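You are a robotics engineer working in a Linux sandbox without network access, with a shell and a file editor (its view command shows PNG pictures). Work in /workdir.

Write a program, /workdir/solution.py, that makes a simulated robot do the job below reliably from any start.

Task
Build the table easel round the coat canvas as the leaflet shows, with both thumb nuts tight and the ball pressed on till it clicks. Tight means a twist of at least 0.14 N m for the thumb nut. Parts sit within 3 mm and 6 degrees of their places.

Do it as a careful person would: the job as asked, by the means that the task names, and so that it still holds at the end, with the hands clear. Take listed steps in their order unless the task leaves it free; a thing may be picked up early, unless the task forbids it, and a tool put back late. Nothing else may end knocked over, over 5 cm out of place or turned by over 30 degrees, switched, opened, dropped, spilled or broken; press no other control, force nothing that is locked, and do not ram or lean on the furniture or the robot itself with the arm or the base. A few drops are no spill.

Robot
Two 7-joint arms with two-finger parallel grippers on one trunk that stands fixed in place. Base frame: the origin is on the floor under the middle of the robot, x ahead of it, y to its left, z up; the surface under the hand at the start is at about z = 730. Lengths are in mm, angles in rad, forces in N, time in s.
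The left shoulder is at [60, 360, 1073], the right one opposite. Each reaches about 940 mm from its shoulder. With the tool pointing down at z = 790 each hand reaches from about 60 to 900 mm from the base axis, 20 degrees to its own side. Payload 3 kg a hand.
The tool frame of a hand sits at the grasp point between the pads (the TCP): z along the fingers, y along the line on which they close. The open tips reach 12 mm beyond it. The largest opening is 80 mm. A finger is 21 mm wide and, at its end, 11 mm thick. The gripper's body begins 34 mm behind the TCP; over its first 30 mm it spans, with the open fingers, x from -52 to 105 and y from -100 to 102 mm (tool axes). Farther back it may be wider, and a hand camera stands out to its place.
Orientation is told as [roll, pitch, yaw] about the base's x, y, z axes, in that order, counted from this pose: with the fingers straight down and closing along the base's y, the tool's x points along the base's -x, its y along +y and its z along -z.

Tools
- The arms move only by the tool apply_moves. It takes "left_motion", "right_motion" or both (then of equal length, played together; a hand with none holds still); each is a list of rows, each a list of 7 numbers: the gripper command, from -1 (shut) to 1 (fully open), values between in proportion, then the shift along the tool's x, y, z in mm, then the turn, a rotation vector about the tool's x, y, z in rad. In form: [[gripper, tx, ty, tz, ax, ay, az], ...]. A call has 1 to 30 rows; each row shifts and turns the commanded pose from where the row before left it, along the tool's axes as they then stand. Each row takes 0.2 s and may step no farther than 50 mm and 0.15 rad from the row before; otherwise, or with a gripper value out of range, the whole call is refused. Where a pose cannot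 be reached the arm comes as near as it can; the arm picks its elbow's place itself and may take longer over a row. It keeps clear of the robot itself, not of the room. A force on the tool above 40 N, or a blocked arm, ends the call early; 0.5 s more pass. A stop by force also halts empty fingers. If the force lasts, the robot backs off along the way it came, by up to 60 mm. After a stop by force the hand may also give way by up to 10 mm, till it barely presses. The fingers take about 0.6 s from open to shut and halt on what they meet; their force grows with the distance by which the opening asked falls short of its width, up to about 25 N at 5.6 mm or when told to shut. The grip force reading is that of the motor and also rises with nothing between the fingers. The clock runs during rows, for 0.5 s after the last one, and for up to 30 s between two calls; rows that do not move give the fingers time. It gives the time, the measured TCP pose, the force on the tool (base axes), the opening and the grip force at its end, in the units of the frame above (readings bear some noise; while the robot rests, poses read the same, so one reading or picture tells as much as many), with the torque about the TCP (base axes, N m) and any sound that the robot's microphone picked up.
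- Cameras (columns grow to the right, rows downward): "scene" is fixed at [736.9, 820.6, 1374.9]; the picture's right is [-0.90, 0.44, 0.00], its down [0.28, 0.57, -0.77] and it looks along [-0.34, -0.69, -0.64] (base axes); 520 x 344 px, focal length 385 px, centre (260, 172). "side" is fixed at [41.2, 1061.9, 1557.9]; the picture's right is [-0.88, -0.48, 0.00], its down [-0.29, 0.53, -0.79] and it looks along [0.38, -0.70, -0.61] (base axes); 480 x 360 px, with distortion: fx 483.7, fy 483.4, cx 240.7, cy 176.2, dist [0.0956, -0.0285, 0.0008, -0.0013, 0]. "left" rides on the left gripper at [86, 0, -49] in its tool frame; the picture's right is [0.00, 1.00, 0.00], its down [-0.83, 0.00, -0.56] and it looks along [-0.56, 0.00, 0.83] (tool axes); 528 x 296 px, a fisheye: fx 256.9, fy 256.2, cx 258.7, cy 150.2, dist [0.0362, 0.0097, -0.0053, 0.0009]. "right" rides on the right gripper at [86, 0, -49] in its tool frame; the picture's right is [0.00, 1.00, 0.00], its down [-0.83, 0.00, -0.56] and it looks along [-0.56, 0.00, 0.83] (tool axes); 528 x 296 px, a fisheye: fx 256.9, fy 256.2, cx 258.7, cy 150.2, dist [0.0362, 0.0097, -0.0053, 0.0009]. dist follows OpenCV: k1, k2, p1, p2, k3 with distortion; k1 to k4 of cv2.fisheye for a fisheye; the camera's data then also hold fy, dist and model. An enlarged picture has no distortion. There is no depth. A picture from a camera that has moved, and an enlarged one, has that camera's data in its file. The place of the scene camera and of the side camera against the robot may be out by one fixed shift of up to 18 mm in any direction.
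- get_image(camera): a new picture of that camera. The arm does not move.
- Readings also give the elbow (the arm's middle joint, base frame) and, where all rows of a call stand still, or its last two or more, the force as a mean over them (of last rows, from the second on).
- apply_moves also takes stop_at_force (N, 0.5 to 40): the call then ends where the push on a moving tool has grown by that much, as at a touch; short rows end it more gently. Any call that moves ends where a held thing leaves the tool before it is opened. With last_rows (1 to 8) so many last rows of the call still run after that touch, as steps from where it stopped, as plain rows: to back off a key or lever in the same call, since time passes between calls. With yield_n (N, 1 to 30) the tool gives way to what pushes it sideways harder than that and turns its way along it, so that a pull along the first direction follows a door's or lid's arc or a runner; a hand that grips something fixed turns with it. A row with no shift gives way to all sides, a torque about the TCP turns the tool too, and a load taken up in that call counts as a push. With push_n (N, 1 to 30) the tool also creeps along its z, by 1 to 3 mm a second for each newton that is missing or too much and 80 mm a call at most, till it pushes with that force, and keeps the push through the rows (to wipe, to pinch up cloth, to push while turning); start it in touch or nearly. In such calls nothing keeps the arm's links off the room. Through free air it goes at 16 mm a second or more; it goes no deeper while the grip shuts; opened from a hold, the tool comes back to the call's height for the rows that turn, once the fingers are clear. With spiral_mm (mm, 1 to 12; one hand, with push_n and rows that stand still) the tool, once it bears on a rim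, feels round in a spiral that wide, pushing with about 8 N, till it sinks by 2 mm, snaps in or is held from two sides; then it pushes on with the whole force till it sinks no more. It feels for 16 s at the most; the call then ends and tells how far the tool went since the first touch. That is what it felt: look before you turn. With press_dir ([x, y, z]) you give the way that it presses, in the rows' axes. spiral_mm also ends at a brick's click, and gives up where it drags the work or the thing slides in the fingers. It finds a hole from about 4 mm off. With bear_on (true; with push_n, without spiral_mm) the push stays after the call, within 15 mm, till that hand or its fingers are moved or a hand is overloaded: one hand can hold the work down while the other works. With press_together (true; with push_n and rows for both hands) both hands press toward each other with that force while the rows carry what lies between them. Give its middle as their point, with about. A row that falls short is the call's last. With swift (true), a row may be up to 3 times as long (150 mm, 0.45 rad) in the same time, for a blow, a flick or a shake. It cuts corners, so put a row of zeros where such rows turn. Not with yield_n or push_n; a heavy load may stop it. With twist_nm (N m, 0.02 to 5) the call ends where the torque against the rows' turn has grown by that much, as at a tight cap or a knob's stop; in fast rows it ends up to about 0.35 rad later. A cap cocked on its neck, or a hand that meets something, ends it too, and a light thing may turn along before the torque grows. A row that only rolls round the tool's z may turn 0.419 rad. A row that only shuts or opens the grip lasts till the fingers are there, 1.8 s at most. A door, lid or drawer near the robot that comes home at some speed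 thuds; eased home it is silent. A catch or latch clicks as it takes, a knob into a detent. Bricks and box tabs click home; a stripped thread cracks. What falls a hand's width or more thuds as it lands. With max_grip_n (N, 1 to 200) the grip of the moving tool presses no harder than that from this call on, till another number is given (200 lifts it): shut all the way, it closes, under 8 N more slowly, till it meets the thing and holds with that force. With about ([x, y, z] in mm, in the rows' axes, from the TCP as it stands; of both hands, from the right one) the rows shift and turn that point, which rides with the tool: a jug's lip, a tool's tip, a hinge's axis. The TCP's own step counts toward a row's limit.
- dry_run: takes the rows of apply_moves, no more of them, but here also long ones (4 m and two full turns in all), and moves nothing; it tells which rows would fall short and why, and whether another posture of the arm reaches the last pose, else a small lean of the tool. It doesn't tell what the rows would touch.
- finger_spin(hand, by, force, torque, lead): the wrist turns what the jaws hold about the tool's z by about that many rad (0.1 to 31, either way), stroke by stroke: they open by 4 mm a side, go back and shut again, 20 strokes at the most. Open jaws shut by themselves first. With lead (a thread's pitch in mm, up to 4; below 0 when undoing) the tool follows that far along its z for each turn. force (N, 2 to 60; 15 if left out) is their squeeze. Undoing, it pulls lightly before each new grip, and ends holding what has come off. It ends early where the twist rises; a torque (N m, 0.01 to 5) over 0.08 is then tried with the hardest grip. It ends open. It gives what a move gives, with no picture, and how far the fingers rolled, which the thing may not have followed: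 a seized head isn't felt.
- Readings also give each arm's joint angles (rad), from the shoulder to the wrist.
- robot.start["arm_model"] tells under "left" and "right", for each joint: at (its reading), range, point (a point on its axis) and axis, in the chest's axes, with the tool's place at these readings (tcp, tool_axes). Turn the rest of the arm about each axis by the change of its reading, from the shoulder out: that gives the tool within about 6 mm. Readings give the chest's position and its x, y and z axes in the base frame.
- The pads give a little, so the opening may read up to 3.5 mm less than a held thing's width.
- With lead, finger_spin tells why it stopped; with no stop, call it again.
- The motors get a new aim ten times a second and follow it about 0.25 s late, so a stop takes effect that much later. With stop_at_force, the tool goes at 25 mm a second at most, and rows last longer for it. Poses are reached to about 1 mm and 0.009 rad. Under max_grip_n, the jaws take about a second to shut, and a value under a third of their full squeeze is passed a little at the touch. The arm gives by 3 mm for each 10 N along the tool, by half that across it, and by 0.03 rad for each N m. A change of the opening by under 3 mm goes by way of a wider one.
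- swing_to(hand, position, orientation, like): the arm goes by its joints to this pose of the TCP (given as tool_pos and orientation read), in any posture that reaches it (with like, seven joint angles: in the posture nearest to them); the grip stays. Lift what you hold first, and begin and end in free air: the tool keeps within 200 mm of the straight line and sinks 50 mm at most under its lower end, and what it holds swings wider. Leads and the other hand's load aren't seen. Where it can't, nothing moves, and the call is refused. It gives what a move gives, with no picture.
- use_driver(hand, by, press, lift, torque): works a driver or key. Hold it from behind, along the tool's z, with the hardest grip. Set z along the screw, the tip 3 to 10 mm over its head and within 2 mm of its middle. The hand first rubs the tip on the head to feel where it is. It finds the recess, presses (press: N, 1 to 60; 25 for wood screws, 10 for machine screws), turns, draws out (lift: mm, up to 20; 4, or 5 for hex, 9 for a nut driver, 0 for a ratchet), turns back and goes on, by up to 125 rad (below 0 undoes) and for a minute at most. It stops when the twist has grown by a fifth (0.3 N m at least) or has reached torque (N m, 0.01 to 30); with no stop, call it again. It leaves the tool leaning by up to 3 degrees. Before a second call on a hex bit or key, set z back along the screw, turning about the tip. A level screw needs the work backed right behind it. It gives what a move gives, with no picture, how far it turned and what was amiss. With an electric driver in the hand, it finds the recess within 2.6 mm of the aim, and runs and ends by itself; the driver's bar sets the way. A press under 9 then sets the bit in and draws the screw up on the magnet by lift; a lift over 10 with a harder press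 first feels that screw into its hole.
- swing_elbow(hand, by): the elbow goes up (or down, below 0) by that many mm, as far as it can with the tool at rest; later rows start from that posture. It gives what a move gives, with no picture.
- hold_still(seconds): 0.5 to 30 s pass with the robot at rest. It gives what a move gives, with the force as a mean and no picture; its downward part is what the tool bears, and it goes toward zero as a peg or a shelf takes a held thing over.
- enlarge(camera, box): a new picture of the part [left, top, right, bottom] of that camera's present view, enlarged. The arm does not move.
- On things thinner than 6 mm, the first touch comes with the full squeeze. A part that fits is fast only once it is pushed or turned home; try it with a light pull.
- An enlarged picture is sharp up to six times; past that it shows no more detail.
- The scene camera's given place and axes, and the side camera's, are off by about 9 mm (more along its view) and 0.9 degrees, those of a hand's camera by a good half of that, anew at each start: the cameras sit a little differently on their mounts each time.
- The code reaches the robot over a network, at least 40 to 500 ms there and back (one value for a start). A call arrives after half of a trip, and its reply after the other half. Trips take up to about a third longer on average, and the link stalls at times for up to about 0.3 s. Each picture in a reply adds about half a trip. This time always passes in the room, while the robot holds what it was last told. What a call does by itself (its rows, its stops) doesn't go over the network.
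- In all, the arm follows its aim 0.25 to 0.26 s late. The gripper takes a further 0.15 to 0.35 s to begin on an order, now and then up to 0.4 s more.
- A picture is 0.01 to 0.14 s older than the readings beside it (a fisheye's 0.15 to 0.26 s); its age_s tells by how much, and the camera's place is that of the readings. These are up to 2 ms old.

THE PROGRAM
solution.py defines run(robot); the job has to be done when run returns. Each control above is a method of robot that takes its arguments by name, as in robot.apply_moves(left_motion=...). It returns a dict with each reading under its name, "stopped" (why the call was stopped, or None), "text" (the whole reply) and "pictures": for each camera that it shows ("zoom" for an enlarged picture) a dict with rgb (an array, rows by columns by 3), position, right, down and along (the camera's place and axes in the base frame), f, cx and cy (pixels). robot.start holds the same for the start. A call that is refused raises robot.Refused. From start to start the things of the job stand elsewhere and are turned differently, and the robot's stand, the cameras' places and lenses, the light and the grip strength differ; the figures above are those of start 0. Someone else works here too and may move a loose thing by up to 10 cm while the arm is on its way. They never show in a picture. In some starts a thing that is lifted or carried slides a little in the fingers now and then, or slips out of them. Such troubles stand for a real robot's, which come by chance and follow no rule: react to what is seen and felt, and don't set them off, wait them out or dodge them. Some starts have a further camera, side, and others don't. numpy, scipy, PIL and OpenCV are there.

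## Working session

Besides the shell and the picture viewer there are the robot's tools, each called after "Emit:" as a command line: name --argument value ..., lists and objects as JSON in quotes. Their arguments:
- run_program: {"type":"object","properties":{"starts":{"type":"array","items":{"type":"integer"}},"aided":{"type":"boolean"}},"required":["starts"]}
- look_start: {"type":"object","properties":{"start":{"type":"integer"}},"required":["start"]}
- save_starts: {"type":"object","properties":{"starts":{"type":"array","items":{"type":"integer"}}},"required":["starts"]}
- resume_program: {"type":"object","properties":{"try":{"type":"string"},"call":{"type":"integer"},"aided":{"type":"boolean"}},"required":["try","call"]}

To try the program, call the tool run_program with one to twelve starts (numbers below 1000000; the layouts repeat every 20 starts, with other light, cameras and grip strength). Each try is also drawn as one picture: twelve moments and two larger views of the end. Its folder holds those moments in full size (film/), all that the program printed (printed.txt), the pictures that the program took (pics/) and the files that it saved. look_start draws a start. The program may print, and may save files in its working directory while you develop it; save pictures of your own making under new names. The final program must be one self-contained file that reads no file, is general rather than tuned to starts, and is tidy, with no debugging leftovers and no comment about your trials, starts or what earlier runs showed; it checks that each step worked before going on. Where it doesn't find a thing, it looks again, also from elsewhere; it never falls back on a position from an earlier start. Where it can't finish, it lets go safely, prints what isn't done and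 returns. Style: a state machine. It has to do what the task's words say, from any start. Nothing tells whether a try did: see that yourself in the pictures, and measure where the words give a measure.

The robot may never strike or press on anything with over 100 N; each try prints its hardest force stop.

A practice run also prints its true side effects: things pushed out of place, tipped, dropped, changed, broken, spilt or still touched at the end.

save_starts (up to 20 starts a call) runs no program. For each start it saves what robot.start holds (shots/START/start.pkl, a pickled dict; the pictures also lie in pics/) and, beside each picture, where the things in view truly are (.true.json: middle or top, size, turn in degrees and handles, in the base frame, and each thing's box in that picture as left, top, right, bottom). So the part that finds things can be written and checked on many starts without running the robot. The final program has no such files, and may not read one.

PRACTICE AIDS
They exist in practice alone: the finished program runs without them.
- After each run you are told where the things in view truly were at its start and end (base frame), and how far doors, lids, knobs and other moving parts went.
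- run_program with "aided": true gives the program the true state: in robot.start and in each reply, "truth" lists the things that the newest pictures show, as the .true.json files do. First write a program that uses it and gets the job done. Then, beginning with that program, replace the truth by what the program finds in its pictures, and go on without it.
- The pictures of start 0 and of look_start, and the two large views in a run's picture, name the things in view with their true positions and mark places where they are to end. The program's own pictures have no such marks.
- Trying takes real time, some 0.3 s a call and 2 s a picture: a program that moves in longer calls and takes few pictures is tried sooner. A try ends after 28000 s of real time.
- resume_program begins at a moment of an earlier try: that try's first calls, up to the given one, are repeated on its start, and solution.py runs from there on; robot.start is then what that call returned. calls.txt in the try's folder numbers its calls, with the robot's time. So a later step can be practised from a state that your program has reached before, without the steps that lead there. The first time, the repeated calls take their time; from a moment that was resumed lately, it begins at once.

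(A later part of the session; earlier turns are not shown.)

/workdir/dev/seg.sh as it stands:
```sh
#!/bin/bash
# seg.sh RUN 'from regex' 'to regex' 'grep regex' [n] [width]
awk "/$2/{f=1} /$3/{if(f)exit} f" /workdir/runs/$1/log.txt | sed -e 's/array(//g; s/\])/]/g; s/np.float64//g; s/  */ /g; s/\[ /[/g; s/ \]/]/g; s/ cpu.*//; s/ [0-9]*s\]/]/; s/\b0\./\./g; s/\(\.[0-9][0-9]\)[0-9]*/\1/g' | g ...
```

Emit:
run_program --starts '[66,67,68,71,73,76,77,78,79,83,95]'

```text
start 66: the program ran to its end; ended at 2469 s after 1183 calls; force stops 0; side effects: none; picture: runs/038_start66/film.png
truly, at the start (base frame, mm): easel upright middle [515.0, 317.0, 753.0], turned 108.0 degrees; brass peg middle [636.0, -240.0, 744.0], turned -66.0 degrees; easel upright middle [567.0, 317.0, 753.0], turned 108.0 degrees; brass peg middle [794.0, -5.0, 744.0], turned 65.0 degrees; easel ledge middle [637.0, 315.0, 746.0], turned -90.0 degrees; head rail middle [715.0, 315.0, 747.0], turned -90.0 degrees; easel mast middle [775.0, 316.0, 755.0], turned 155.0 degrees; coat canvas middle [770.0, -195.0, 813.0], turned -90.0 degrees; canvas clamp middle [492.0, -225.0, 746.0], turned 125.0 degrees; pencil drawer middle [608.0, -350.0, 741.0], turned -47.0 degrees; blue water pot middle [570.0, 37.0, 753.0], turned -107.0 degrees; short red brush middle [693.0, -145.0, 751.0], turned -180.0 degrees; thumb nut middle [489.0, -11.0, 745.0], turned -131.0 degrees; thumb nut middle [643.0, -98.0, 745.0], turned 137.0 degrees; ball finial middle [578.0, -35.0, 750.0], turned -128.0 degrees; easel box middle [687.0, 80.0, 770.0], turned -90.0 degrees
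truly, at the end (base frame, mm): easel upright middle [726.0, 130.0, 861.0], turned -92.0 degrees; brass peg middle [710.0, 131.0, 816.0], turned -95.0 degrees; easel upright middle [726.0, 31.0, 861.0], turned -91.0 degrees; brass peg middle [711.0, 31.0, 816.0], turned -97.0 degrees; easel ledge middle [709.0, 80.0, 831.0], turned -90.0 degrees; head rail middle [735.0, 81.0, 925.0], turned -89.0 degrees; easel mast middle [743.0, 81.0, 968.0], turned -89.0 degrees; coat canvas middle [711.0, 80.0, 910.0], turned -90.0 degrees; canvas clamp middle [733.0, 80.0, 987.0], turned -89.0 degrees; pencil drawer middle [662.0, 81.0, 757.0], turned -90.0 degrees; blue water pot middle [638.0, 19.0, 790.0], turned 92.0 degrees; short red brush middle [631.0, 104.0, 788.0], turned 0.0 degrees; thumb nut middle [737.0, 130.0, 940.0], turned -52.0 degrees; thumb nut middle [738.0, 31.0, 940.0], turned -123.0 degrees; ball finial middle [751.0, 81.0, 1018.0], turned 160.0 degrees
The easel is built.

start 67: the program ran to its end; ended at 3247 s after 1879 calls; force stops 0; side effects: none; picture: runs/038_start67/film.png
truly, at the start (base frame, mm): easel upright middle [515.0, 367.0, 753.0], turned 107.0 degrees; brass peg middle [462.0, -256.0, 750.0], turned -177.0 degrees; easel upright middle [567.0, 367.0, 753.0], turned 107.0 degrees; brass peg middle [522.0, -269.0, 750.0], turned 30.0 degrees; easel ledge middle [713.0, 439.0, 746.0], turned -80.0 degrees; head rail middle [516.0, 164.0, 747.0], turned 93.0 degrees; easel mast middle [775.0, 366.0, 755.0], turned 156.0 degrees; coat canvas middle [770.0, -145.0, 813.0], turned -90.0 degrees; canvas clamp middle [658.0, 268.0, 746.0], turned -102.0 degrees; pencil drawer middle [563.0, -25.0, 749.0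], turned -90.0 degrees; blue water pot middle [473.0, -180.0, 753.0], turned 29.0 degrees; short red brush middle [693.0, -95.0, 751.0], turned -180.0 degrees; thumb nut middle [848.0, -150.0, 737.0], turned 58.0 degrees; thumb nut middle [674.0, -279.0, 737.0], turned -88.0 degrees; ball finial middle [603.0, -91.0, 750.0], turned 134.0 degrees; easel box middle [687.0, 130.0, 770.0], turned -90.0 degrees
truly, at the end (base frame, mm): easel upright middle [726.0, 180.0, 861.0], turned -92.0 degrees; brass peg middle [710.0, 181.0, 816.0], turned 108.0 degrees; easel upright middle [726.0, 81.0, 861.0], turned -91.0 degrees; brass peg middle [711.0, 81.0, 816.0], turned -72.0 degrees; easel ledge middle [709.0, 130.0, 831.0], turned -90.0 degrees; head rail middle [735.0, 130.0, 925.0], turned 90.0 degrees; easel mast middle [744.0, 130.0, 968.0], turned -90.0 degrees; coat canvas middle [542.0, -554.0, 738.0], turned 160.0 degrees; canvas clamp middle [658.0, 268.0, 746.0], turned -102.0 degrees; pencil drawer middle [563.0, -25.0, 749.0], turned -90.0 degrees; blue water pot middle [473.0, -180.0, 753.0], turned 29.0 degrees; short red brush middle [693.0, -95.0, 751.0], turned -180.0 degrees; thumb nut middle [737.0, 81.0, 940.0], turned -23.0 degrees; thumb nut middle [737.0, 180.0, 940.0], turned 57.0 degrees; ball finial middle [603.0, -91.0, 750.0], turned 134.0 degrees; easel box middle [687.0, 130.0, 770.0], turned -90.0 degrees
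CARRY: the canvas slipped out of the fingers
RECOVER: the right arm did not get there: it fell short
FIND: no canvas is in sight
FIND: no canvas is in sight
FIND: no canvas is in sight
FIND: no canvas is in sight
FIND: no canvas is in sight
FIND: no canvas is in sight
FIND: no canvas is in sight
FIND: no canvas is in sight
FIND: no canvas is in sight
FIND: no canvas is in sight
capped
stopped as asked

start 68: the program ran to its end; ended at 2165 s after 1136 calls; force stops 0; side effects: none; picture: runs/038_start68/film.png
truly, at the start (base frame, mm): easel upright middle [515.0, 167.0, 753.0], turned 106.0 degrees; brass peg middle [554.0, -332.0, 744.0], turned 36.0 degrees; easel upright middle [567.0, 167.0, 753.0], turned 106.0 degrees; brass peg middle [719.0, -193.0, 744.0], turned 10.0 degrees; easel ledge middle [637.0, 165.0, 746.0], turned -90.0 degrees; head rail middle [727.0, 236.0, 747.0], turned -78.0 degrees; easel mast middle [775.0, 166.0, 755.0], turned 152.0 degrees; coat canvas middle [770.0, -345.0, 813.0], turned -90.0 degrees; canvas clamp middle [532.0, -27.0, 746.0], turned -177.0 degrees; pencil drawer middle [563.0, -225.0, 749.0], turned -90.0 degrees; blue water pot middle [455.0, -268.0, 749.0], turned 48.0 degrees; short red brush middle [693.0, -295.0, 751.0], turned -180.0 degrees; thumb nut middle [525.0, -81.0, 745.0], turned -147.0 degrees; thumb nut middle [600.0, -332.0, 745.0], turned -95.0 degrees; ball finial middle [862.0, -320.0, 742.0], turned -126.0 degrees; easel box middle [688.0, -70.0, 770.0], turned -90.0 degrees
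truly, at the end (base frame, mm): easel upright middle [726.0, -20.0, 861.0], turned -92.0 degrees; brass peg middle [711.0, -19.0, 816.0], turned -94.0 degrees; easel upright middle [726.0, -119.0, 861.0], turned -91.0 degrees; brass peg middle [710.0, -120.0, 816.0], turned 90.0 degrees; easel ledge middle [709.0, -70.0, 831.0], turned -90.0 degrees; head rail middle [735.0, -69.0, 925.0], turned 91.0 degrees; easel mast middle [743.0, -70.0, 968.0], turned -89.0 degrees; coat canvas middle [712.0, -72.0, 910.0], turned -90.0 degrees; canvas clamp middle [733.0, -70.0, 987.0], turned -88.0 degrees; pencil drawer middle [663.0, -70.0, 757.0], turned -90.0 degrees; blue water pot middle [639.0, -132.0, 790.0], turned -101.0 degrees; short red brush middle [631.0, -46.0, 788.0], turned 0.0 degrees; thumb nut middle [738.0, -119.0, 940.0], turned 77.0 degrees; thumb nut middle [737.0, -20.0, 940.0], turned -47.0 degrees; ball finial middle [752.0, -70.0, 1018.0], turned -103.0 degrees
The easel is built.

start 71: the program ran to its end; ended at 2289 s after 1192 calls; force stops 0; side effects: none; picture: runs/038_start71/film.png
truly, at the start (base frame, mm): easel upright middle [515.0, 317.0, 753.0], turned 105.0 degrees; brass peg middle [594.0, -182.0, 745.0], turned -92.0 degrees; easel upright middle [567.0, 317.0, 753.0], turned 105.0 degrees; brass peg middle [740.0, -239.0, 744.0], turned 56.0 degrees; easel ledge middle [625.0, 273.0, 746.0], turned -85.0 degrees; head rail middle [696.0, 290.0, 747.0], turned 85.0 degrees; easel mast middle [775.0, 316.0, 755.0], turned 147.0 degrees; coat canvas middle [770.0, -195.0, 813.0], turned -90.0 degrees; canvas clamp middle [524.0, 57.0, 746.0], turned 106.0 degrees; pencil drawer middle [473.0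, -154.0, 749.0], turned -14.0 degrees; blue water pot middle [689.0, -282.0, 749.0], turned -103.0 degrees; short red brush middle [693.0, -145.0, 751.0], turned -180.0 degrees; thumb nut middle [487.0, 0.0, 745.0], turned 132.0 degrees; thumb nut middle [445.0, 66.0, 737.0], turned 96.0 degrees; ball finial middle [656.0, -137.0, 750.0], turned 97.0 degrees; easel box middle [687.0, 80.0, 770.0], turned -90.0 degrees
truly, at the end (base frame, mm): easel upright middle [726.0, 130.0, 861.0], turned -92.0 degrees; brass peg middle [711.0, 31.0, 816.0], turned 64.0 degrees; easel upright middle [726.0, 31.0, 861.0], turned -91.0 degrees; brass peg middle [710.0, 131.0, 816.0], turned -94.0 degrees; easel ledge middle [709.0, 80.0, 831.0], turned -90.0 degrees; head rail middle [735.0, 81.0, 925.0], turned -89.0 degrees; easel mast middle [743.0, 81.0, 968.0], turned -89.0 degrees; coat canvas middle [712.0, 80.0, 910.0], turned -90.0 degrees; canvas clamp middle [734.0, 81.0, 987.0], turned -88.0 degrees; pencil drawer middle [663.0, 81.0, 757.0], turned -90.0 degrees; blue water pot middle [638.0, 19.0, 790.0], turned -9.0 degrees; short red brush middle [631.0, 104.0, 788.0], turned 1.0 degrees; thumb nut middle [737.0, 31.0, 940.0], turned -131.0 degrees; thumb nut middle [737.0, 130.0, 940.0], turned 89.0 degrees; ball finial middle [753.0, 81.0, 1018.0], turned -29.0 degrees
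PICK: the peg is no longer where it was
INSERT: the ledge has caught on the second upright
The easel is built.

start 73: the program ran to its end; ended at 2145 s after 1112 calls; force stops 0; side effects: none; picture: runs/038_start73/film.png
truly, at the start (base frame, mm): easel upright middle [465.0, 217.0, 753.0], turned 107.0 degrees; brass peg middle [666.0, -381.0, 750.0], turned -32.0 degrees; easel upright middle [517.0, 217.0, 753.0], turned 107.0 degrees; brass peg middle [463.0, -59.0, 744.0], turned 50.0 degrees; easel ledge middle [587.0, 215.0, 746.0], turned -90.0 degrees; head rail middle [659.0, 171.0, 747.0], turned 76.0 degrees; easel mast middle [725.0, 216.0, 755.0], turned 157.0 degrees; coat canvas middle [720.0, -295.0, 813.0], turned -90.0 degrees; canvas clamp middle [581.0, -368.0, 746.0], turned 128.0 degrees; pencil drawer middle [480.0, 35.0, 749.0], turned 140.0 degrees; blue water pot middle [487.0, -159.0, 753.0], turned 41.0 degrees; short red brush middle [643.0, -245.0, 751.0], turned -180.0 degrees; thumb nut middle [492.0, -382.0, 741.0], turned 2.0 degrees; thumb nut middle [540.0, -441.0, 737.0], turned -74.0 degrees; ball finial middle [567.0, -167.0, 750.0], turned -28.0 degrees; easel box middle [638.0, -20.0, 770.0], turned -90.0 degrees
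truly, at the end (base frame, mm): easel upright middle [676.0, 30.0, 861.0], turned -92.0 degrees; brass peg middle [661.0, 31.0, 816.0], turned 81.0 degrees; easel upright middle [676.0, -69.0, 861.0], turned -92.0 degrees; brass peg middle [660.0, -69.0, 816.0], turned -97.0 degrees; easel ledge middle [659.0, -20.0, 831.0], turned -90.0 degrees; head rail middle [685.0, -19.0, 925.0], turned 90.0 degrees; easel mast middle [693.0, -20.0, 968.0], turned -89.0 degrees; coat canvas middle [662.0, -18.0, 910.0], turned -90.0 degrees; canvas clamp middle [683.0, -20.0, 987.0], turned -88.0 degrees; pencil drawer middle [614.0, -20.0, 757.0], turned -90.0 degrees; blue water pot middle [588.0, -81.0, 790.0], turned -161.0 degrees; short red brush middle [581.0, 3.0, 788.0], turned 0.0 degrees; thumb nut middle [687.0, -69.0, 940.0], turned 55.0 degrees; thumb nut middle [687.0, 30.0, 940.0], turned -10.0 degrees; ball finial middle [702.0, -20.0, 1018.0], turned -56.0 degrees
PICK: the nut is no longer where it was
The easel is built.

start 76: the program ran to its end; ended at 2376 s after 1203 calls; force stops 0; side effects: none; picture: runs/038_start76/film.png
truly, at the start (base frame, mm): easel upright middle [465.0, 267.0, 753.0], turned 112.0 degrees; brass peg middle [674.0, -270.0, 744.0], turned 131.0 degrees; easel upright middle [517.0, 267.0, 753.0], turned 112.0 degrees; brass peg middle [388.0, -194.0, 750.0], turned 125.0 degrees; easel ledge middle [587.0, 265.0, 746.0], turned -90.0 degrees; head rail middle [650.0, 333.0, 747.0], turned 98.0 degrees; easel mast middle [725.0, 266.0, 755.0], turned 162.0 degrees; coat canvas middle [720.0, -245.0, 813.0], turned -90.0 degrees; canvas clamp middle [578.0, -121.0, 746.0], turned 159.0 degrees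; pencil drawer middle [444.0, -82.0, 749.0], turned 150.0 degrees; blue water pot middle [724.0, -371.0, 745.0], turned 52.0 degrees; short red brush middle [643.0, -195.0, 751.0], turned -180.0 degrees; thumb nut middle [471.0, -375.0, 737.0], turned 59.0 degrees; thumb nut middle [742.0, -28.0, 745.0], turned -74.0 degrees; ball finial middle [648.0, -360.0, 742.0], turned 95.0 degrees; easel box middle [638.0, 30.0, 770.0], turned -90.0 degrees
truly, at the end (base frame, mm): easel upright middle [676.0, 80.0, 861.0], turned -92.0 degrees; brass peg middle [661.0, -20.0, 816.0], turned 88.0 degrees; easel upright middle [676.0, -20.0, 861.0], turned -91.0 degrees; brass peg middle [660.0, 80.0, 816.0], turned 89.0 degrees; easel ledge middle [659.0, 30.0, 831.0], turned -90.0 degrees; head rail middle [685.0, 31.0, 925.0], turned 91.0 degrees; easel mast middle [694.0, 30.0, 968.0], turned -89.0 degrees; coat canvas middle [661.0, 32.0, 910.0], turned -90.0 degrees; canvas clamp middle [684.0, 30.0, 987.0], turned -90.0 degrees; pencil drawer middle [612.0, 30.0, 757.0], turned -90.0 degrees; blue water pot middle [588.0, -31.0, 790.0], turned 70.0 degrees; short red brush middle [581.0, 52.0, 788.0], turned 0.0 degrees; thumb nut middle [687.0, -20.0, 940.0], turned 135.0 degrees; thumb nut middle [687.0, 80.0, 940.0], turned -7.0 degrees; ball finial middle [703.0, 31.0, 1018.0], turned 3.0 degrees
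PICK: the fingers shut to 0 mm on a part that is 24 mm wide
The easel is built.

start 77: the program ran to its end; ended at 2718 s after 1213 calls; force stops 0; side effects: none; picture: runs/038_start77/film.png
truly, at the start (base frame, mm): easel upright middle [515.0, 367.0, 753.0], turned 108.0 degrees; brass peg middle [467.0, -61.0, 744.0], turned -92.0 degrees; easel upright middle [567.0, 367.0, 753.0], turned 108.0 degrees; brass peg middle [598.0, -255.0, 750.0], turned -54.0 degrees; easel ledge middle [643.0, 344.0, 746.0], turned 102.0 degrees; head rail middle [715.0, 365.0, 747.0], turned -90.0 degrees; easel mast middle [775.0, 366.0, 755.0], turned 156.0 degrees; coat canvas middle [770.0, -145.0, 813.0], turned -90.0 degrees; canvas clamp middle [677.0, -207.0, 745.0], turned 180.0 degrees; pencil drawer middle [520.0, 181.0, 749.0], turned 175.0 degrees; blue water pot middle [782.0, -276.0, 745.0], turned 154.0 degrees; short red brush middle [693.0, -95.0, 751.0], turned -180.0 degrees; thumb nut middle [727.0, -202.0, 745.0], turned -26.0 degrees; thumb nut middle [479.0, 77.0, 745.0], turned 13.0 degrees; ball finial middle [558.0, 83.0, 750.0], turned -82.0 degrees; easel work mat middle [640.0, 130.0, 744.0], turned -90.0 degrees
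truly, at the end (base frame, mm): easel upright middle [726.0, 180.0, 861.0], turned -92.0 degrees; brass peg middle [711.0, 81.0, 816.0], turned -97.0 degrees; easel upright middle [726.0, 81.0, 861.0], turned -91.0 degrees; brass peg middle [711.0, 181.0, 816.0], turned -88.0 degrees; easel ledge middle [709.0, 130.0, 831.0], turned -90.0 degrees; head rail middle [735.0, 130.0, 925.0], turned -89.0 degrees; easel mast middle [743.0, 130.0, 968.0], turned -89.0 degrees; coat canvas middle [711.0, 131.0, 910.0], turned -89.0 degrees; canvas clamp middle [734.0, 130.0, 987.0], turned -89.0 degrees; pencil drawer middle [663.0, 131.0, 757.0], turned -90.0 degrees; blue water pot middle [639.0, 68.0, 790.0], turned 146.0 degrees; short red brush middle [632.0, 156.0, 788.0], turned 0.0 degrees; thumb nut middle [737.0, 180.0, 940.0], turned -132.0 degrees; thumb nut middle [737.0, 81.0, 940.0], turned -161.0 degrees; ball finial middle [753.0, 130.0, 1018.0], turned 172.0 degrees
INSERT: the ledge has caught on the second upright
INSERT: the pot binds on its way in
The easel is built.

start 78: the program ran to its end; ended at 2448 s after 1132 calls; force stops 0; side effects: none; picture: runs/038_start78/film.png
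truly, at the start (base frame, mm): easel upright middle [365.0, 317.0, 753.0], turned 106.0 degrees; brass peg middle [341.0, 32.0, 744.0], turned -81.0 degrees; easel upright middle [417.0, 317.0, 753.0], turned 106.0 degrees; brass peg middle [503.0, -36.0, 744.0], turned -137.0 degrees; easel ledge middle [495.0, 333.0, 746.0], turned -104.0 degrees; head rail middle [565.0, 315.0, 747.0], turned -90.0 degrees; easel mast middle [625.0, 316.0, 755.0], turned 151.0 degrees; coat canvas middle [620.0, -195.0, 813.0], turned -90.0 degrees; canvas clamp middle [607.0, -75.0, 751.0], turned -90.0 degrees; pencil drawer middle [344.0, -289.0, 747.0], turned 157.0 degrees; blue water pot middle [504.0, -331.0, 745.0], turned -4.0 degrees; short red brush middle [543.0, -145.0, 751.0], turned -180.0 degrees; thumb nut middle [456.0, -85.0, 745.0], turned 167.0 degrees; thumb nut middle [330.0, -85.0, 745.0], turned -47.0 degrees; ball finial middle [725.0, -211.0, 742.0], turned 174.0 degrees; easel leaflet middle [789.0, 102.0, 863.0], turned -91.0 degrees
truly, at the end (base frame, mm): easel upright middle [577.0, 130.0, 861.0], turned -92.0 degrees; brass peg middle [561.0, 31.0, 816.0], turned -91.0 degrees; easel upright middle [576.0, 31.0, 861.0], turned -91.0 degrees; brass peg middle [561.0, 131.0, 816.0], turned -91.0 degrees; easel ledge middle [559.0, 80.0, 831.0], turned -90.0 degrees; head rail middle [586.0, 81.0, 925.0], turned -90.0 degrees; easel mast middle [593.0, 81.0, 968.0], turned -90.0 degrees; coat canvas middle [562.0, 81.0, 910.0], turned -90.0 degrees; canvas clamp middle [582.0, 82.0, 987.0], turned -90.0 degrees; pencil drawer middle [512.0, 81.0, 757.0], turned -90.0 degrees; blue water pot middle [488.0, 19.0, 790.0], turned -179.0 degrees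; short red brush middle [481.0, 105.0, 788.0], turned 0.0 degrees; thumb nut middle [588.0, 31.0, 940.0], turned -161.0 degrees; thumb nut middle [588.0, 130.0, 940.0], turned 42.0 degrees; ball finial middle [601.0, 82.0, 1018.0], turned 147.0 degrees
The easel is built.

start 79: the program ran to its end; ended at 763 s after 336 calls; force stops 0; side effects: none; picture: runs/038_start79/film.png
truly, at the start (base frame, mm): easel upright middle [365.0, 217.0, 753.0], turned 108.0 degrees; brass peg middle [503.0, -150.0, 744.0], turned 84.0 degrees; easel upright middle [417.0, 217.0, 753.0], turned 108.0 degrees; brass peg middle [346.0, -116.0, 744.0], turned 49.0 degrees; easel ledge middle [483.0, 287.0, 746.0], turned 91.0 degrees; head rail middle [550.0, 241.0, 747.0], turned -87.0 degrees; easel mast middle [625.0, 216.0, 755.0], turned 155.0 degrees; coat canvas middle [620.0, -295.0, 813.0], turned -90.0 degrees; canvas clamp middle [364.0, -18.0, 746.0], turned 60.0 degrees; pencil drawer middle [413.0, -175.0, 749.0], turned -90.0 degrees; blue water pot middle [487.0, -369.0, 753.0], turned 171.0 degrees; short red brush middle [543.0, -245.0, 751.0], turned -180.0 degrees; thumb nut middle [310.0, -184.0, 739.0], turned 103.0 degrees; thumb nut middle [595.0, -212.0, 745.0], turned 90.0 degrees; ball finial middle [376.0, -297.0, 750.0], turned -18.0 degrees; easel box middle [538.0, -20.0, 770.0], turned -90.0 degrees
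truly, at the end (base frame, mm): easel upright middle [578.0, 30.0, 861.0], turned -90.0 degrees; brass peg middle [389.0, 114.0, 744.0], turned -45.0 degrees; easel upright middle [577.0, -70.0, 861.0], turned -90.0 degrees; brass peg middle [738.0, 278.0, 737.0], turned -75.0 degrees; easel ledge middle [483.0, 288.0, 746.0], turned 91.0 degrees; head rail middle [550.0, 241.0, 747.0], turned -87.0 degrees; easel mast middle [625.0, 216.0, 755.0], turned 158.0 degrees; coat canvas middle [620.0, -295.0, 813.0], turned -90.0 degrees; canvas clamp middle [364.0, -18.0, 746.0], turned 60.0 degrees; pencil drawer middle [399.0, -202.0, 749.0], turned -89.0 degrees; blue water pot middle [487.0, -369.0, 753.0], turned 171.0 degrees; short red brush middle [543.0, -245.0, 751.0], turned -180.0 degrees; thumb nut middle [310.0, -184.0, 739.0], turned 104.0 degrees; thumb nut middle [595.0, -212.0, 745.0], turned 90.0 degrees; ball finial middle [376.0, -297.0, 750.0], turned -18.0 degrees
PICK: the peg slipped out of the fingers
CARRY: the left arm did not get there: it fell short
CARRY: the left arm did not get there: it fell short
CARRY: the left arm did not get there: it fell short
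CARRY: the left arm did not get there: it fell short
CARRY: the left arm did not get there: it fell short
CARRY: the left arm did not get there: it fell short
CARRY: the left arm did not get there: it fell short
CARRY: the left arm did not get there: it fell short
CARRY: the left arm did not get there: it fell short
CARRY: the left arm did not get there: it fell short
Not done: right peg, left peg, ledge, head rail, right thumb nut, left thumb nut, mast, canvas, clamp, ball, drawer, pot, brush

start 83: the program ran to its end; ended at 1969 s after 1075 calls; force stops 0; side effects: none; picture: runs/038_start83/film.png
truly, at the start (base frame, mm): easel upright middle [465.0, 367.0, 753.0], turned 109.0 degrees; brass peg middle [807.0, -103.0, 750.0], turned -29.0 degrees; easel upright middle [517.0, 367.0, 753.0], turned 109.0 degrees; brass peg middle [400.0, -22.0, 750.0], turned -147.0 degrees; easel ledge middle [587.0, 365.0, 746.0], turned -90.0 degrees; head rail middle [665.0, 365.0, 747.0], turned -90.0 degrees; easel mast middle [725.0, 366.0, 755.0], turned 162.0 degrees; coat canvas middle [720.0, -145.0, 813.0], turned -90.0 degrees; canvas clamp middle [786.0, -188.0, 742.0], turned 123.0 degrees; pencil drawer middle [445.0, 197.0, 749.0], turned -1.0 degrees; blue water pot middle [452.0, -241.0, 745.0], turned -53.0 degrees; short red brush middle [643.0, -95.0, 751.0], turned -180.0 degrees; thumb nut middle [543.0, 2.0, 745.0], turned 171.0 degrees; thumb nut middle [641.0, -233.0, 741.0], turned 179.0 degrees; ball finial middle [477.0, 31.0, 750.0], turned 151.0 degrees; easel box middle [638.0, 130.0, 770.0], turned -90.0 degrees
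truly, at the end (base frame, mm): easel upright middle [676.0, 180.0, 861.0], turned -92.0 degrees; brass peg middle [660.0, 80.0, 816.0], turned 95.0 degrees; easel upright middle [676.0, 80.0, 861.0], turned -91.0 degrees; brass peg middle [661.0, 180.0, 816.0], turned -94.0 degrees; easel ledge middle [659.0, 130.0, 831.0], turned -90.0 degrees; head rail middle [685.0, 130.0, 925.0], turned -89.0 degrees; easel mast middle [693.0, 130.0, 968.0], turned -89.0 degrees; coat canvas middle [661.0, 130.0, 910.0], turned -90.0 degrees; canvas clamp middle [682.0, 130.0, 987.0], turned -89.0 degrees; pencil drawer middle [613.0, 130.0, 757.0], turned -90.0 degrees; blue water pot middle [588.0, 68.0, 790.0], turned 139.0 degrees; short red brush middle [581.0, 154.0, 788.0], turned 0.0 degrees; thumb nut middle [687.0, 80.0, 940.0], turned -121.0 degrees; thumb nut middle [687.0, 179.0, 940.0], turned 114.0 degrees; ball finial middle [701.0, 130.0, 1018.0], turned 47.0 degrees
The easel is built.

start 95: the program ran to its end; ended at 1212 s after 589 calls; force stops 0; side effects: none; picture: runs/038_start95/film.png
truly, at the start (base frame, mm): easel upright middle [565.0, 367.0, 753.0], turned 109.0 degrees; brass peg middle [749.0, -229.0, 739.0], turned -125.0 degrees; easel upright middle [617.0, 367.0, 753.0], turned 109.0 degrees; brass peg middle [849.0, 41.0, 745.0], turned 29.0 degrees; easel ledge middle [686.0, 354.0, 746.0], turned 74.0 degrees; head rail middle [778.0, 456.0, 747.0], turned -2.0 degrees; easel mast middle [825.0, 366.0, 755.0], turned 156.0 degrees; coat canvas middle [820.0, -145.0, 813.0], turned -90.0 degrees; canvas clamp middle [799.0, -1.0, 750.0], turned -15.0 degrees; pencil drawer middle [547.0, 2.0, 749.0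], turned -2.0 degrees; blue water pot middle [636.0, -232.0, 750.0], turned -41.0 degrees; short red brush middle [743.0, -95.0, 751.0], turned -180.0 degrees; thumb nut middle [525.0, -191.0, 745.0], turned -133.0 degrees; thumb nut middle [559.0, -277.0, 737.0], turned 116.0 degrees; ball finial middle [689.0, -14.0, 750.0], turned -107.0 degrees; easel work mat middle [690.0, 130.0, 744.0], turned -90.0 degrees
truly, at the end (base frame, mm): easel upright middle [777.0, 180.0, 861.0], turned -90.0 degrees; brass peg middle [749.0, -229.0, 739.0], turned -124.0 degrees; easel upright middle [778.0, 80.0, 861.0], turned -90.0 degrees; brass peg middle [849.0, 41.0, 745.0], turned 29.0 degrees; easel ledge middle [686.0, 354.0, 746.0], turned 75.0 degrees; head rail middle [778.0, 456.0, 747.0], turned -1.0 degrees; easel mast middle [825.0, 366.0, 755.0], turned 157.0 degrees; coat canvas middle [820.0, -145.0, 813.0], turned -90.0 degrees; canvas clamp middle [799.0, -1.0, 750.0], turned -15.0 degrees; pencil drawer middle [547.0, 2.0, 749.0], turned -1.0 degrees; blue water pot middle [636.0, -232.0, 750.0], turned -41.0 degrees; short red brush middle [743.0, -95.0, 751.0], turned -180.0 degrees; thumb nut middle [525.0, -191.0, 745.0], turned -133.0 degrees; thumb nut middle [559.0, -277.0, 737.0], turned 116.0 degrees; ball finial middle [689.0, -14.0, 750.0], turned -107.0 degrees; easel box middle [737.0, 130.0, 770.0], turned -90.0 degrees
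FIND: the right peg cannot be gripped where it lies
FIND: the right peg cannot be gripped where it lies
FIND: the right peg cannot be gripped where it lies
FIND: the right peg cannot be gripped where it lies
FIND: the right peg cannot be gripped where it lies
FIND: the right peg cannot be gripped where it lies
FIND: the right peg cannot be gripped where it lies
FIND: the right peg cannot be gripped where it lies
FIND: the right peg cannot be gripped where it lies
FIND: the right peg cannot be gripped where it lies
FIND: the right peg cannot be gripped where it lies
FIND: the right peg cannot be gripped where it lies
capped
stopped as asked
```

```bash
cd /workdir; dev/seg.sh 038_start67 'canvas FIND' 'XXX' '.' 22 200; n=$(grep -a "canvas slipped" runs/038_start67/log.txt | sed 's/\[\([0-9]*\).*/\1/'); sed -n "$((n-8)),$((n+1))p" runs/038_start67/replies.txt | sed 's/| [a-z]*_joint[^|]*//g; s/| left[^|]*//g; s/| right joints[^|]*//; s/, .like.*\]}//; s/\(\.[0-9][0-9]\)[0-9]*/\1/g' | cut -c1-420
```

```text
[769] == canvas FIND
[776] part [591.38 -484.39 729.65 .06 .03 -28.6] plan direct right 1.07 1.16 grip [. -34. 142.64 -110.4 110.4 29.58] z [.24 .44 -.87] 32
[776] == canvas PICK
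[780] last look [.23 .2 -.03 .03 -.08 .08] .91 106
[783] closed 15.3 16 [.18 -.34 -.43 -.12 -.24 .17] [.1 .8 -.8]
[784] == canvas CARRY
[784] route direct .09 z [-.13 .5 -.86] x [-.07 -.86 -.5] 26 0
[786] TROUBLE the canvas slipped out of the fingers
[786] == canvas RECOVER
[787] TROUBLE the right arm did not get there: it fell short
[787] == canvas RECOVER
[799] == canvas FIND
[907] TROUBLE no canvas is in sight
[907] == canvas RECOVER
[907] == canvas FIND
[1015] TROUBLE no canvas is in sight
[1015] == canvas RECOVER
[1015] == canvas FIND
[1123] TROUBLE no canvas is in sight
[1123] == canvas RECOVER
[1123] == canvas FIND
[1231] TROUBLE no canvas is in sight
778 swing_to {'hand': 'right', 'position': [560.78, -540.79, 924.20], 'orientation': [0.00, -0.52, 1.07] clock: 1561.7 | right_tool_pos: [561.1, -540.7, 924.7] | right_orientation: [0.00, -0.52, 1.07] | right_ft_force: [0.4, 0.7, -0.1] | right_moment: [0.01, 0.0, -0.01] | right_opening: 31.7 | right_grip_force: 0.0 
779 hold_still {'seconds': 0.6} clock: 1563.0 | right_tool_pos: [561.1, -540.8, 924.7] | right_orientation: [0.00, -0.52, 1.07] | right_ft_force: [-0.3, -0.6, 0.8] | right_mean force: [-0.09, 0.04, -0.09] | right_moment: [0.02, 0.03, 0.01] | right_opening: 31.7 | right_grip_force: 0.1 
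780 enlarge {'camera': 'right', 'box': [124, 0, 383, 258]} 1.67 times; it has an f, cx and cy of its own
781 apply_moves {'right_motion': '10 rows', 'stop_at_force': 5} clock: 1566.1 | right_tool_pos: [572.4, -518.9, 882.5] | right_orientation: [0.00, -0.52, 1.07] | right_ft_force: [-0.1, -1.0, -0.2] | right_moment: [-0.03, 0.02, -0.02] | right_opening: 31.7 | right_grip_force: 0.2 
782 apply_moves {'right_motion': '5 rows', 'stop_at_force': 5} clock: 1567.8 | right_tool_pos: [575.4, -514.9, 872.8] | right_orientation: [0.00, -0.52, 1.07] | right_ft_force: [-0.3, 0.7, 0.3] | right_moment: [0.0, 0.0, 0.01] | right_opening: 31.7 | right_grip_force: 0.0 
783 apply_moves {'right_motion': '1 rows', 'max_grip_n': 200.0} clock: 1569.1 | right_tool_pos: [575.4, -514.8, 872.5] | right_orientation: [0.00, -0.52, 1.07] | right_ft_force: [0.1, 0.8, -0.8] | right_mean force: [0.15, 0.35, 0.23] | right_moment: [-0.03, 0.0, 0.03] | right_opening: 15.3 | right_grip_force: 32.1 
784 apply_moves {'right_motion': '8 rows'} clock: 1571.4 | right_tool_pos: [575.3, -514.0, 931.8] | right_orientation: [0.00, -0.52, 1.07] | right_ft_force: [-0.3, 0.1, -1.1] | right_moment: [-0.01, -0.02, -0.03] | right_opening: 15.3 | right_grip_force: 32.0 
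785 swing_to {'hand': 'right', 'position': [489.06, -488.23, 991.01], 'orientation': [0.00, -0.52, 1.07] clock: 1573.1 | right_tool_pos: [489.3, -488.3, 990.7] | right_orientation: [0.00, -0.52, 1.07] | right_ft_force: [0.6, 0.5, -1.1] | right_moment: [-0.03, 0.0, 0.01] | right_opening: 15.3 | right_grip_force: 31.7 
786 swing_to {'hand': 'right', 'position': [626.07, 43.86, 991.01], 'orientation': [0.16, -0.52, 1.48] clock: 1575.5 | right_tool_pos: [648.3, -63.3, 998.4] | right_orientation: [0.15, -0.51, 1.41] | right_ft_force: [0.0, 5.8, 0.1] | right_moment: [-0.35, -0.04, 0.02] | right_opening: 0.0 | right_grip_force: 25.0 | heard: thud | stopped (right hand): the held thing left the tool; the commanded pose is now the measure
787 apply_moves {'right_motion': '8 rows'} clock: 1577.9 | right_tool_pos: [654.4, -103.0, 1050.2] | right_orientation: [0.14, -0.50, 1.41] | right_ft_force: [0.2, -0.6, 0.9] | right_moment: [0.03, -0.07, -0.01] | right_opening: 0.0 | right_grip_force: 24.8 
```

```bash
cd /workdir; dev/seg.sh 038_start79 'right_peg FIND' 'XXX' '.' 44 200; n=$(grep -a "peg slipped" runs/038_start79/log.txt | sed 's/\[\([0-9]*\).*/\1/'); sed -n "$((n-3)),$((n+1))p" runs/038_start79/replies.txt | sed 's/| [a-z]*_joint[^|]*//g; s/| [a-z]* joints[^|]*//; s/, .like.*\]}//; s/\(\.[0-9][0-9]\)[0-9]*/\1/g' | cut -c1-560
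```

```text
[192] == right_peg FIND
[204] lay flat peg 1.04 .73 (.94, .94)
[204] hindrance 8.54 None
[204] part [483.25 -145.09 744.82 123.62 -3.8 123.41] plan stopover right 3.42 6.04 grip [8.94 . 31. . -80. -.] z [.17 -.02 -.98] 19.7
[204] == right_peg PICK
[208] last look [.17 .01 .03 .01 -.06 -.] .94 74
[211] closed 11.6 12.7 [.01 -.66 -.72 .23 .09 -.02] [-.1 .4 .5]
[212] == right_peg CARRY
[212] route stopover 2.45 z [-.12 -.12 -.98] x [-.7 -.7 .17] 28.7 0
[212] == right_peg PUT_DOWN
[218] put [.29 .12 -.65 .1 -.09 .08]
[219] released [-.1 -1.2 -.3] 28.7
[220] == right_peg FIND
[226] lay flat peg .83 .58 (.94, .93)
[226] part [333.05 -100.76 744.7 103.43 -43.08 106.48] plan direct right 1.42 3.18 grip [-10.17 . 31. . 110. .] z [-.26 .22 -.94] 28.7
[226] == right_peg PICK
[230] last look [.09 -.11 .04 -.34 .01 -.] .93 78
[233] closed 11.1 12.7 [-.16 .54 .33 .19 -.13 .1] [.2 .9 .]
[234] TROUBLE the peg slipped out of the fingers
[234] == right_peg RECOVER
[242] == right_peg FIND
[248] lay flat peg .67 -.19 (.89, .9)
[248] part [370.74 -128.1 776.92 -24.85 178.27 -.01] plan hand_over right .24 .91 grip [-. . 2.36 . 10. .] z [-.04 -.17 -.98] 21.2
[248] == right_peg PICK
[252] last look [. .01 -.08 .05 -.08 -.25] .91 78
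[255] closed 4.8 5.2 [-.07 .06 -.07 .09 .07 .2] [-.7 -.3 -.1]
[256] == right_peg CARRY
[256] route hand_over .67 z [-.34 . -.94] x [.94 -. -.34] 24.7 0
[256] == right_peg HAND_OVER
[271] in hand [-.09 -.12 .33 .18 .61 .07] .79
[277] closed 11.3 12.7 [.51 .94 -.77 .19 -.11 -.15] [-1.8 .4 .1]
[278] released [.2 -.2 -.9] 17.1
[281] == right_peg CARRY
[281] route direct .25 z [.78 .14 -.61] x [.62 -.22 .75] 22.7 0
[282] REFUSED swing_to it found no way there; nothing moved
[284] REFUSED swing_to it found no way there; nothing moved
[286] REFUSED swing_to it found no way there; nothing moved
[287] TROUBLE the left arm did not get there: it fell short
[287] == right_peg RECOVER
[287] == right_peg CARRY
[287] route direct .93 z [.78 -.12 -.61] x [.62 .23 .75] 22.7 0
[288] REFUSED swing_to it found no way there; nothing moved
[289] REFUSED swing_to it found no way there; nothing moved
[290] REFUSED swing_to it found no way there; nothing moved
231 apply_moves {'right_motion': '10 rows', 'stop_at_force': 5} clock: 501.4 | left_tool_pos: [339.9, 449.9, 1150.1] | left_orientation: [-0.00, 0.0, 0.0] | left_ft_force: [-0.5, -0.7, 0.1] | left_moment: [0.03, -0.01, -0.01] | left_opening: 23.9 | left_grip_force: 0.1 | right_tool_pos: [359.9, -124.3, 766.1] | right_orientation: [-0.00, 0.34, -0.71] | right_ft_force: [0.8, -0.6, 0.2] | right_moment: [0.01, 0.01, -0.02] | right_opening: 28.7 | right_grip_force: 0.1 
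232 apply_moves {'right_motion': '5 rows', 'stop_at_force': 5} clock: 503.4 | left_tool_pos: [339.8, 450.1, 1150.0] | left_orientation: [-0.00, 0.0, 0.0] | left_ft_force: [-0.6, 0.1, -0.7] | left_moment: [-0.03, 0.02, 0.0] | left_opening: 23.9 | left_grip_force: 0.1 | right_tool_pos: [356.8, -120.8, 755.0] | right_orientation: [-0.00, 0.34, -0.71] | right_ft_force: [-0.5, 0.2, -0.5] | right_moment: [0.02, -0.01, 0.01] | right_opening: 28.7 | right_grip_force: 0.1 
233 apply_moves {'right_motion': '1 rows', 'max_grip_n': 200.0} clock: 504.9 | left_tool_pos: [339.8, 450.1, 1150.0] | left_orientation: [-0.00, 0.0, 0.0] | left_ft_force: [-0.4, 0.5, -0.8] | left_mean force: [-0.17, 0.13, 0.07] | left_moment: [-0.04, -0.01, 0.0] | left_opening: 23.9 | left_grip_force: 0.0 | right_tool_pos: [356.9, -120.7, 754.6] | right_orientation: [-0.00, 0.34, -0.71] | right_ft_force: [0.2, 0.9, 0.0] | right_mean force: [-0.15, -0.07, -0.27] | right_moment: [0.03, -0.02, 0.02] | right_opening: 11.1 | right_grip_force: 31.3 
234 apply_moves {'right_motion': '8 rows'} clock: 507.7 | left_tool_pos: [339.8, 450.1, 1150.0] | left_orientation: [-0.00, 0.0, 0.0] | left_ft_force: [0.9, 0.0, -0.7] | left_moment: [-0.04, 0.01, 0.01] | left_opening: 23.9 | left_grip_force: 0.0 | right_tool_pos: [356.2, -120.9, 814.2] | right_orientation: [-0.00, 0.34, -0.71] | right_ft_force: [-0.4, 0.0, 0.0] | right_moment: [0.02, 0.02, 0.0] | right_opening: 0.0 | right_grip_force: 24.0 | stopped in row 8 (right hand): the held thing left the tool; the commanded pose is now the measured one
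235 apply_moves {'right_motion': '8 rows'} clock: 510.3 | left_tool_pos: [339.8, 450.2, 1150.0] | left_orientation: [-0.00, 0.0, 0.0] | left_ft_force: [-0.3, 0.6, 0.7] | left_moment: [0.0, -0.01, -0.01] | left_opening: 23.9 | left_grip_force: 0.0 | right_tool_pos: [370.8, -134.6, 871.6] | right_orientation: [-0.00, 0.34, -0.71] | right_ft_force: [-0.2, -0.3, -0.1] | right_moment: [-0.03, 0.02, -0.01] | right_opening: 0.0 | right_grip_force: 24.1 
```

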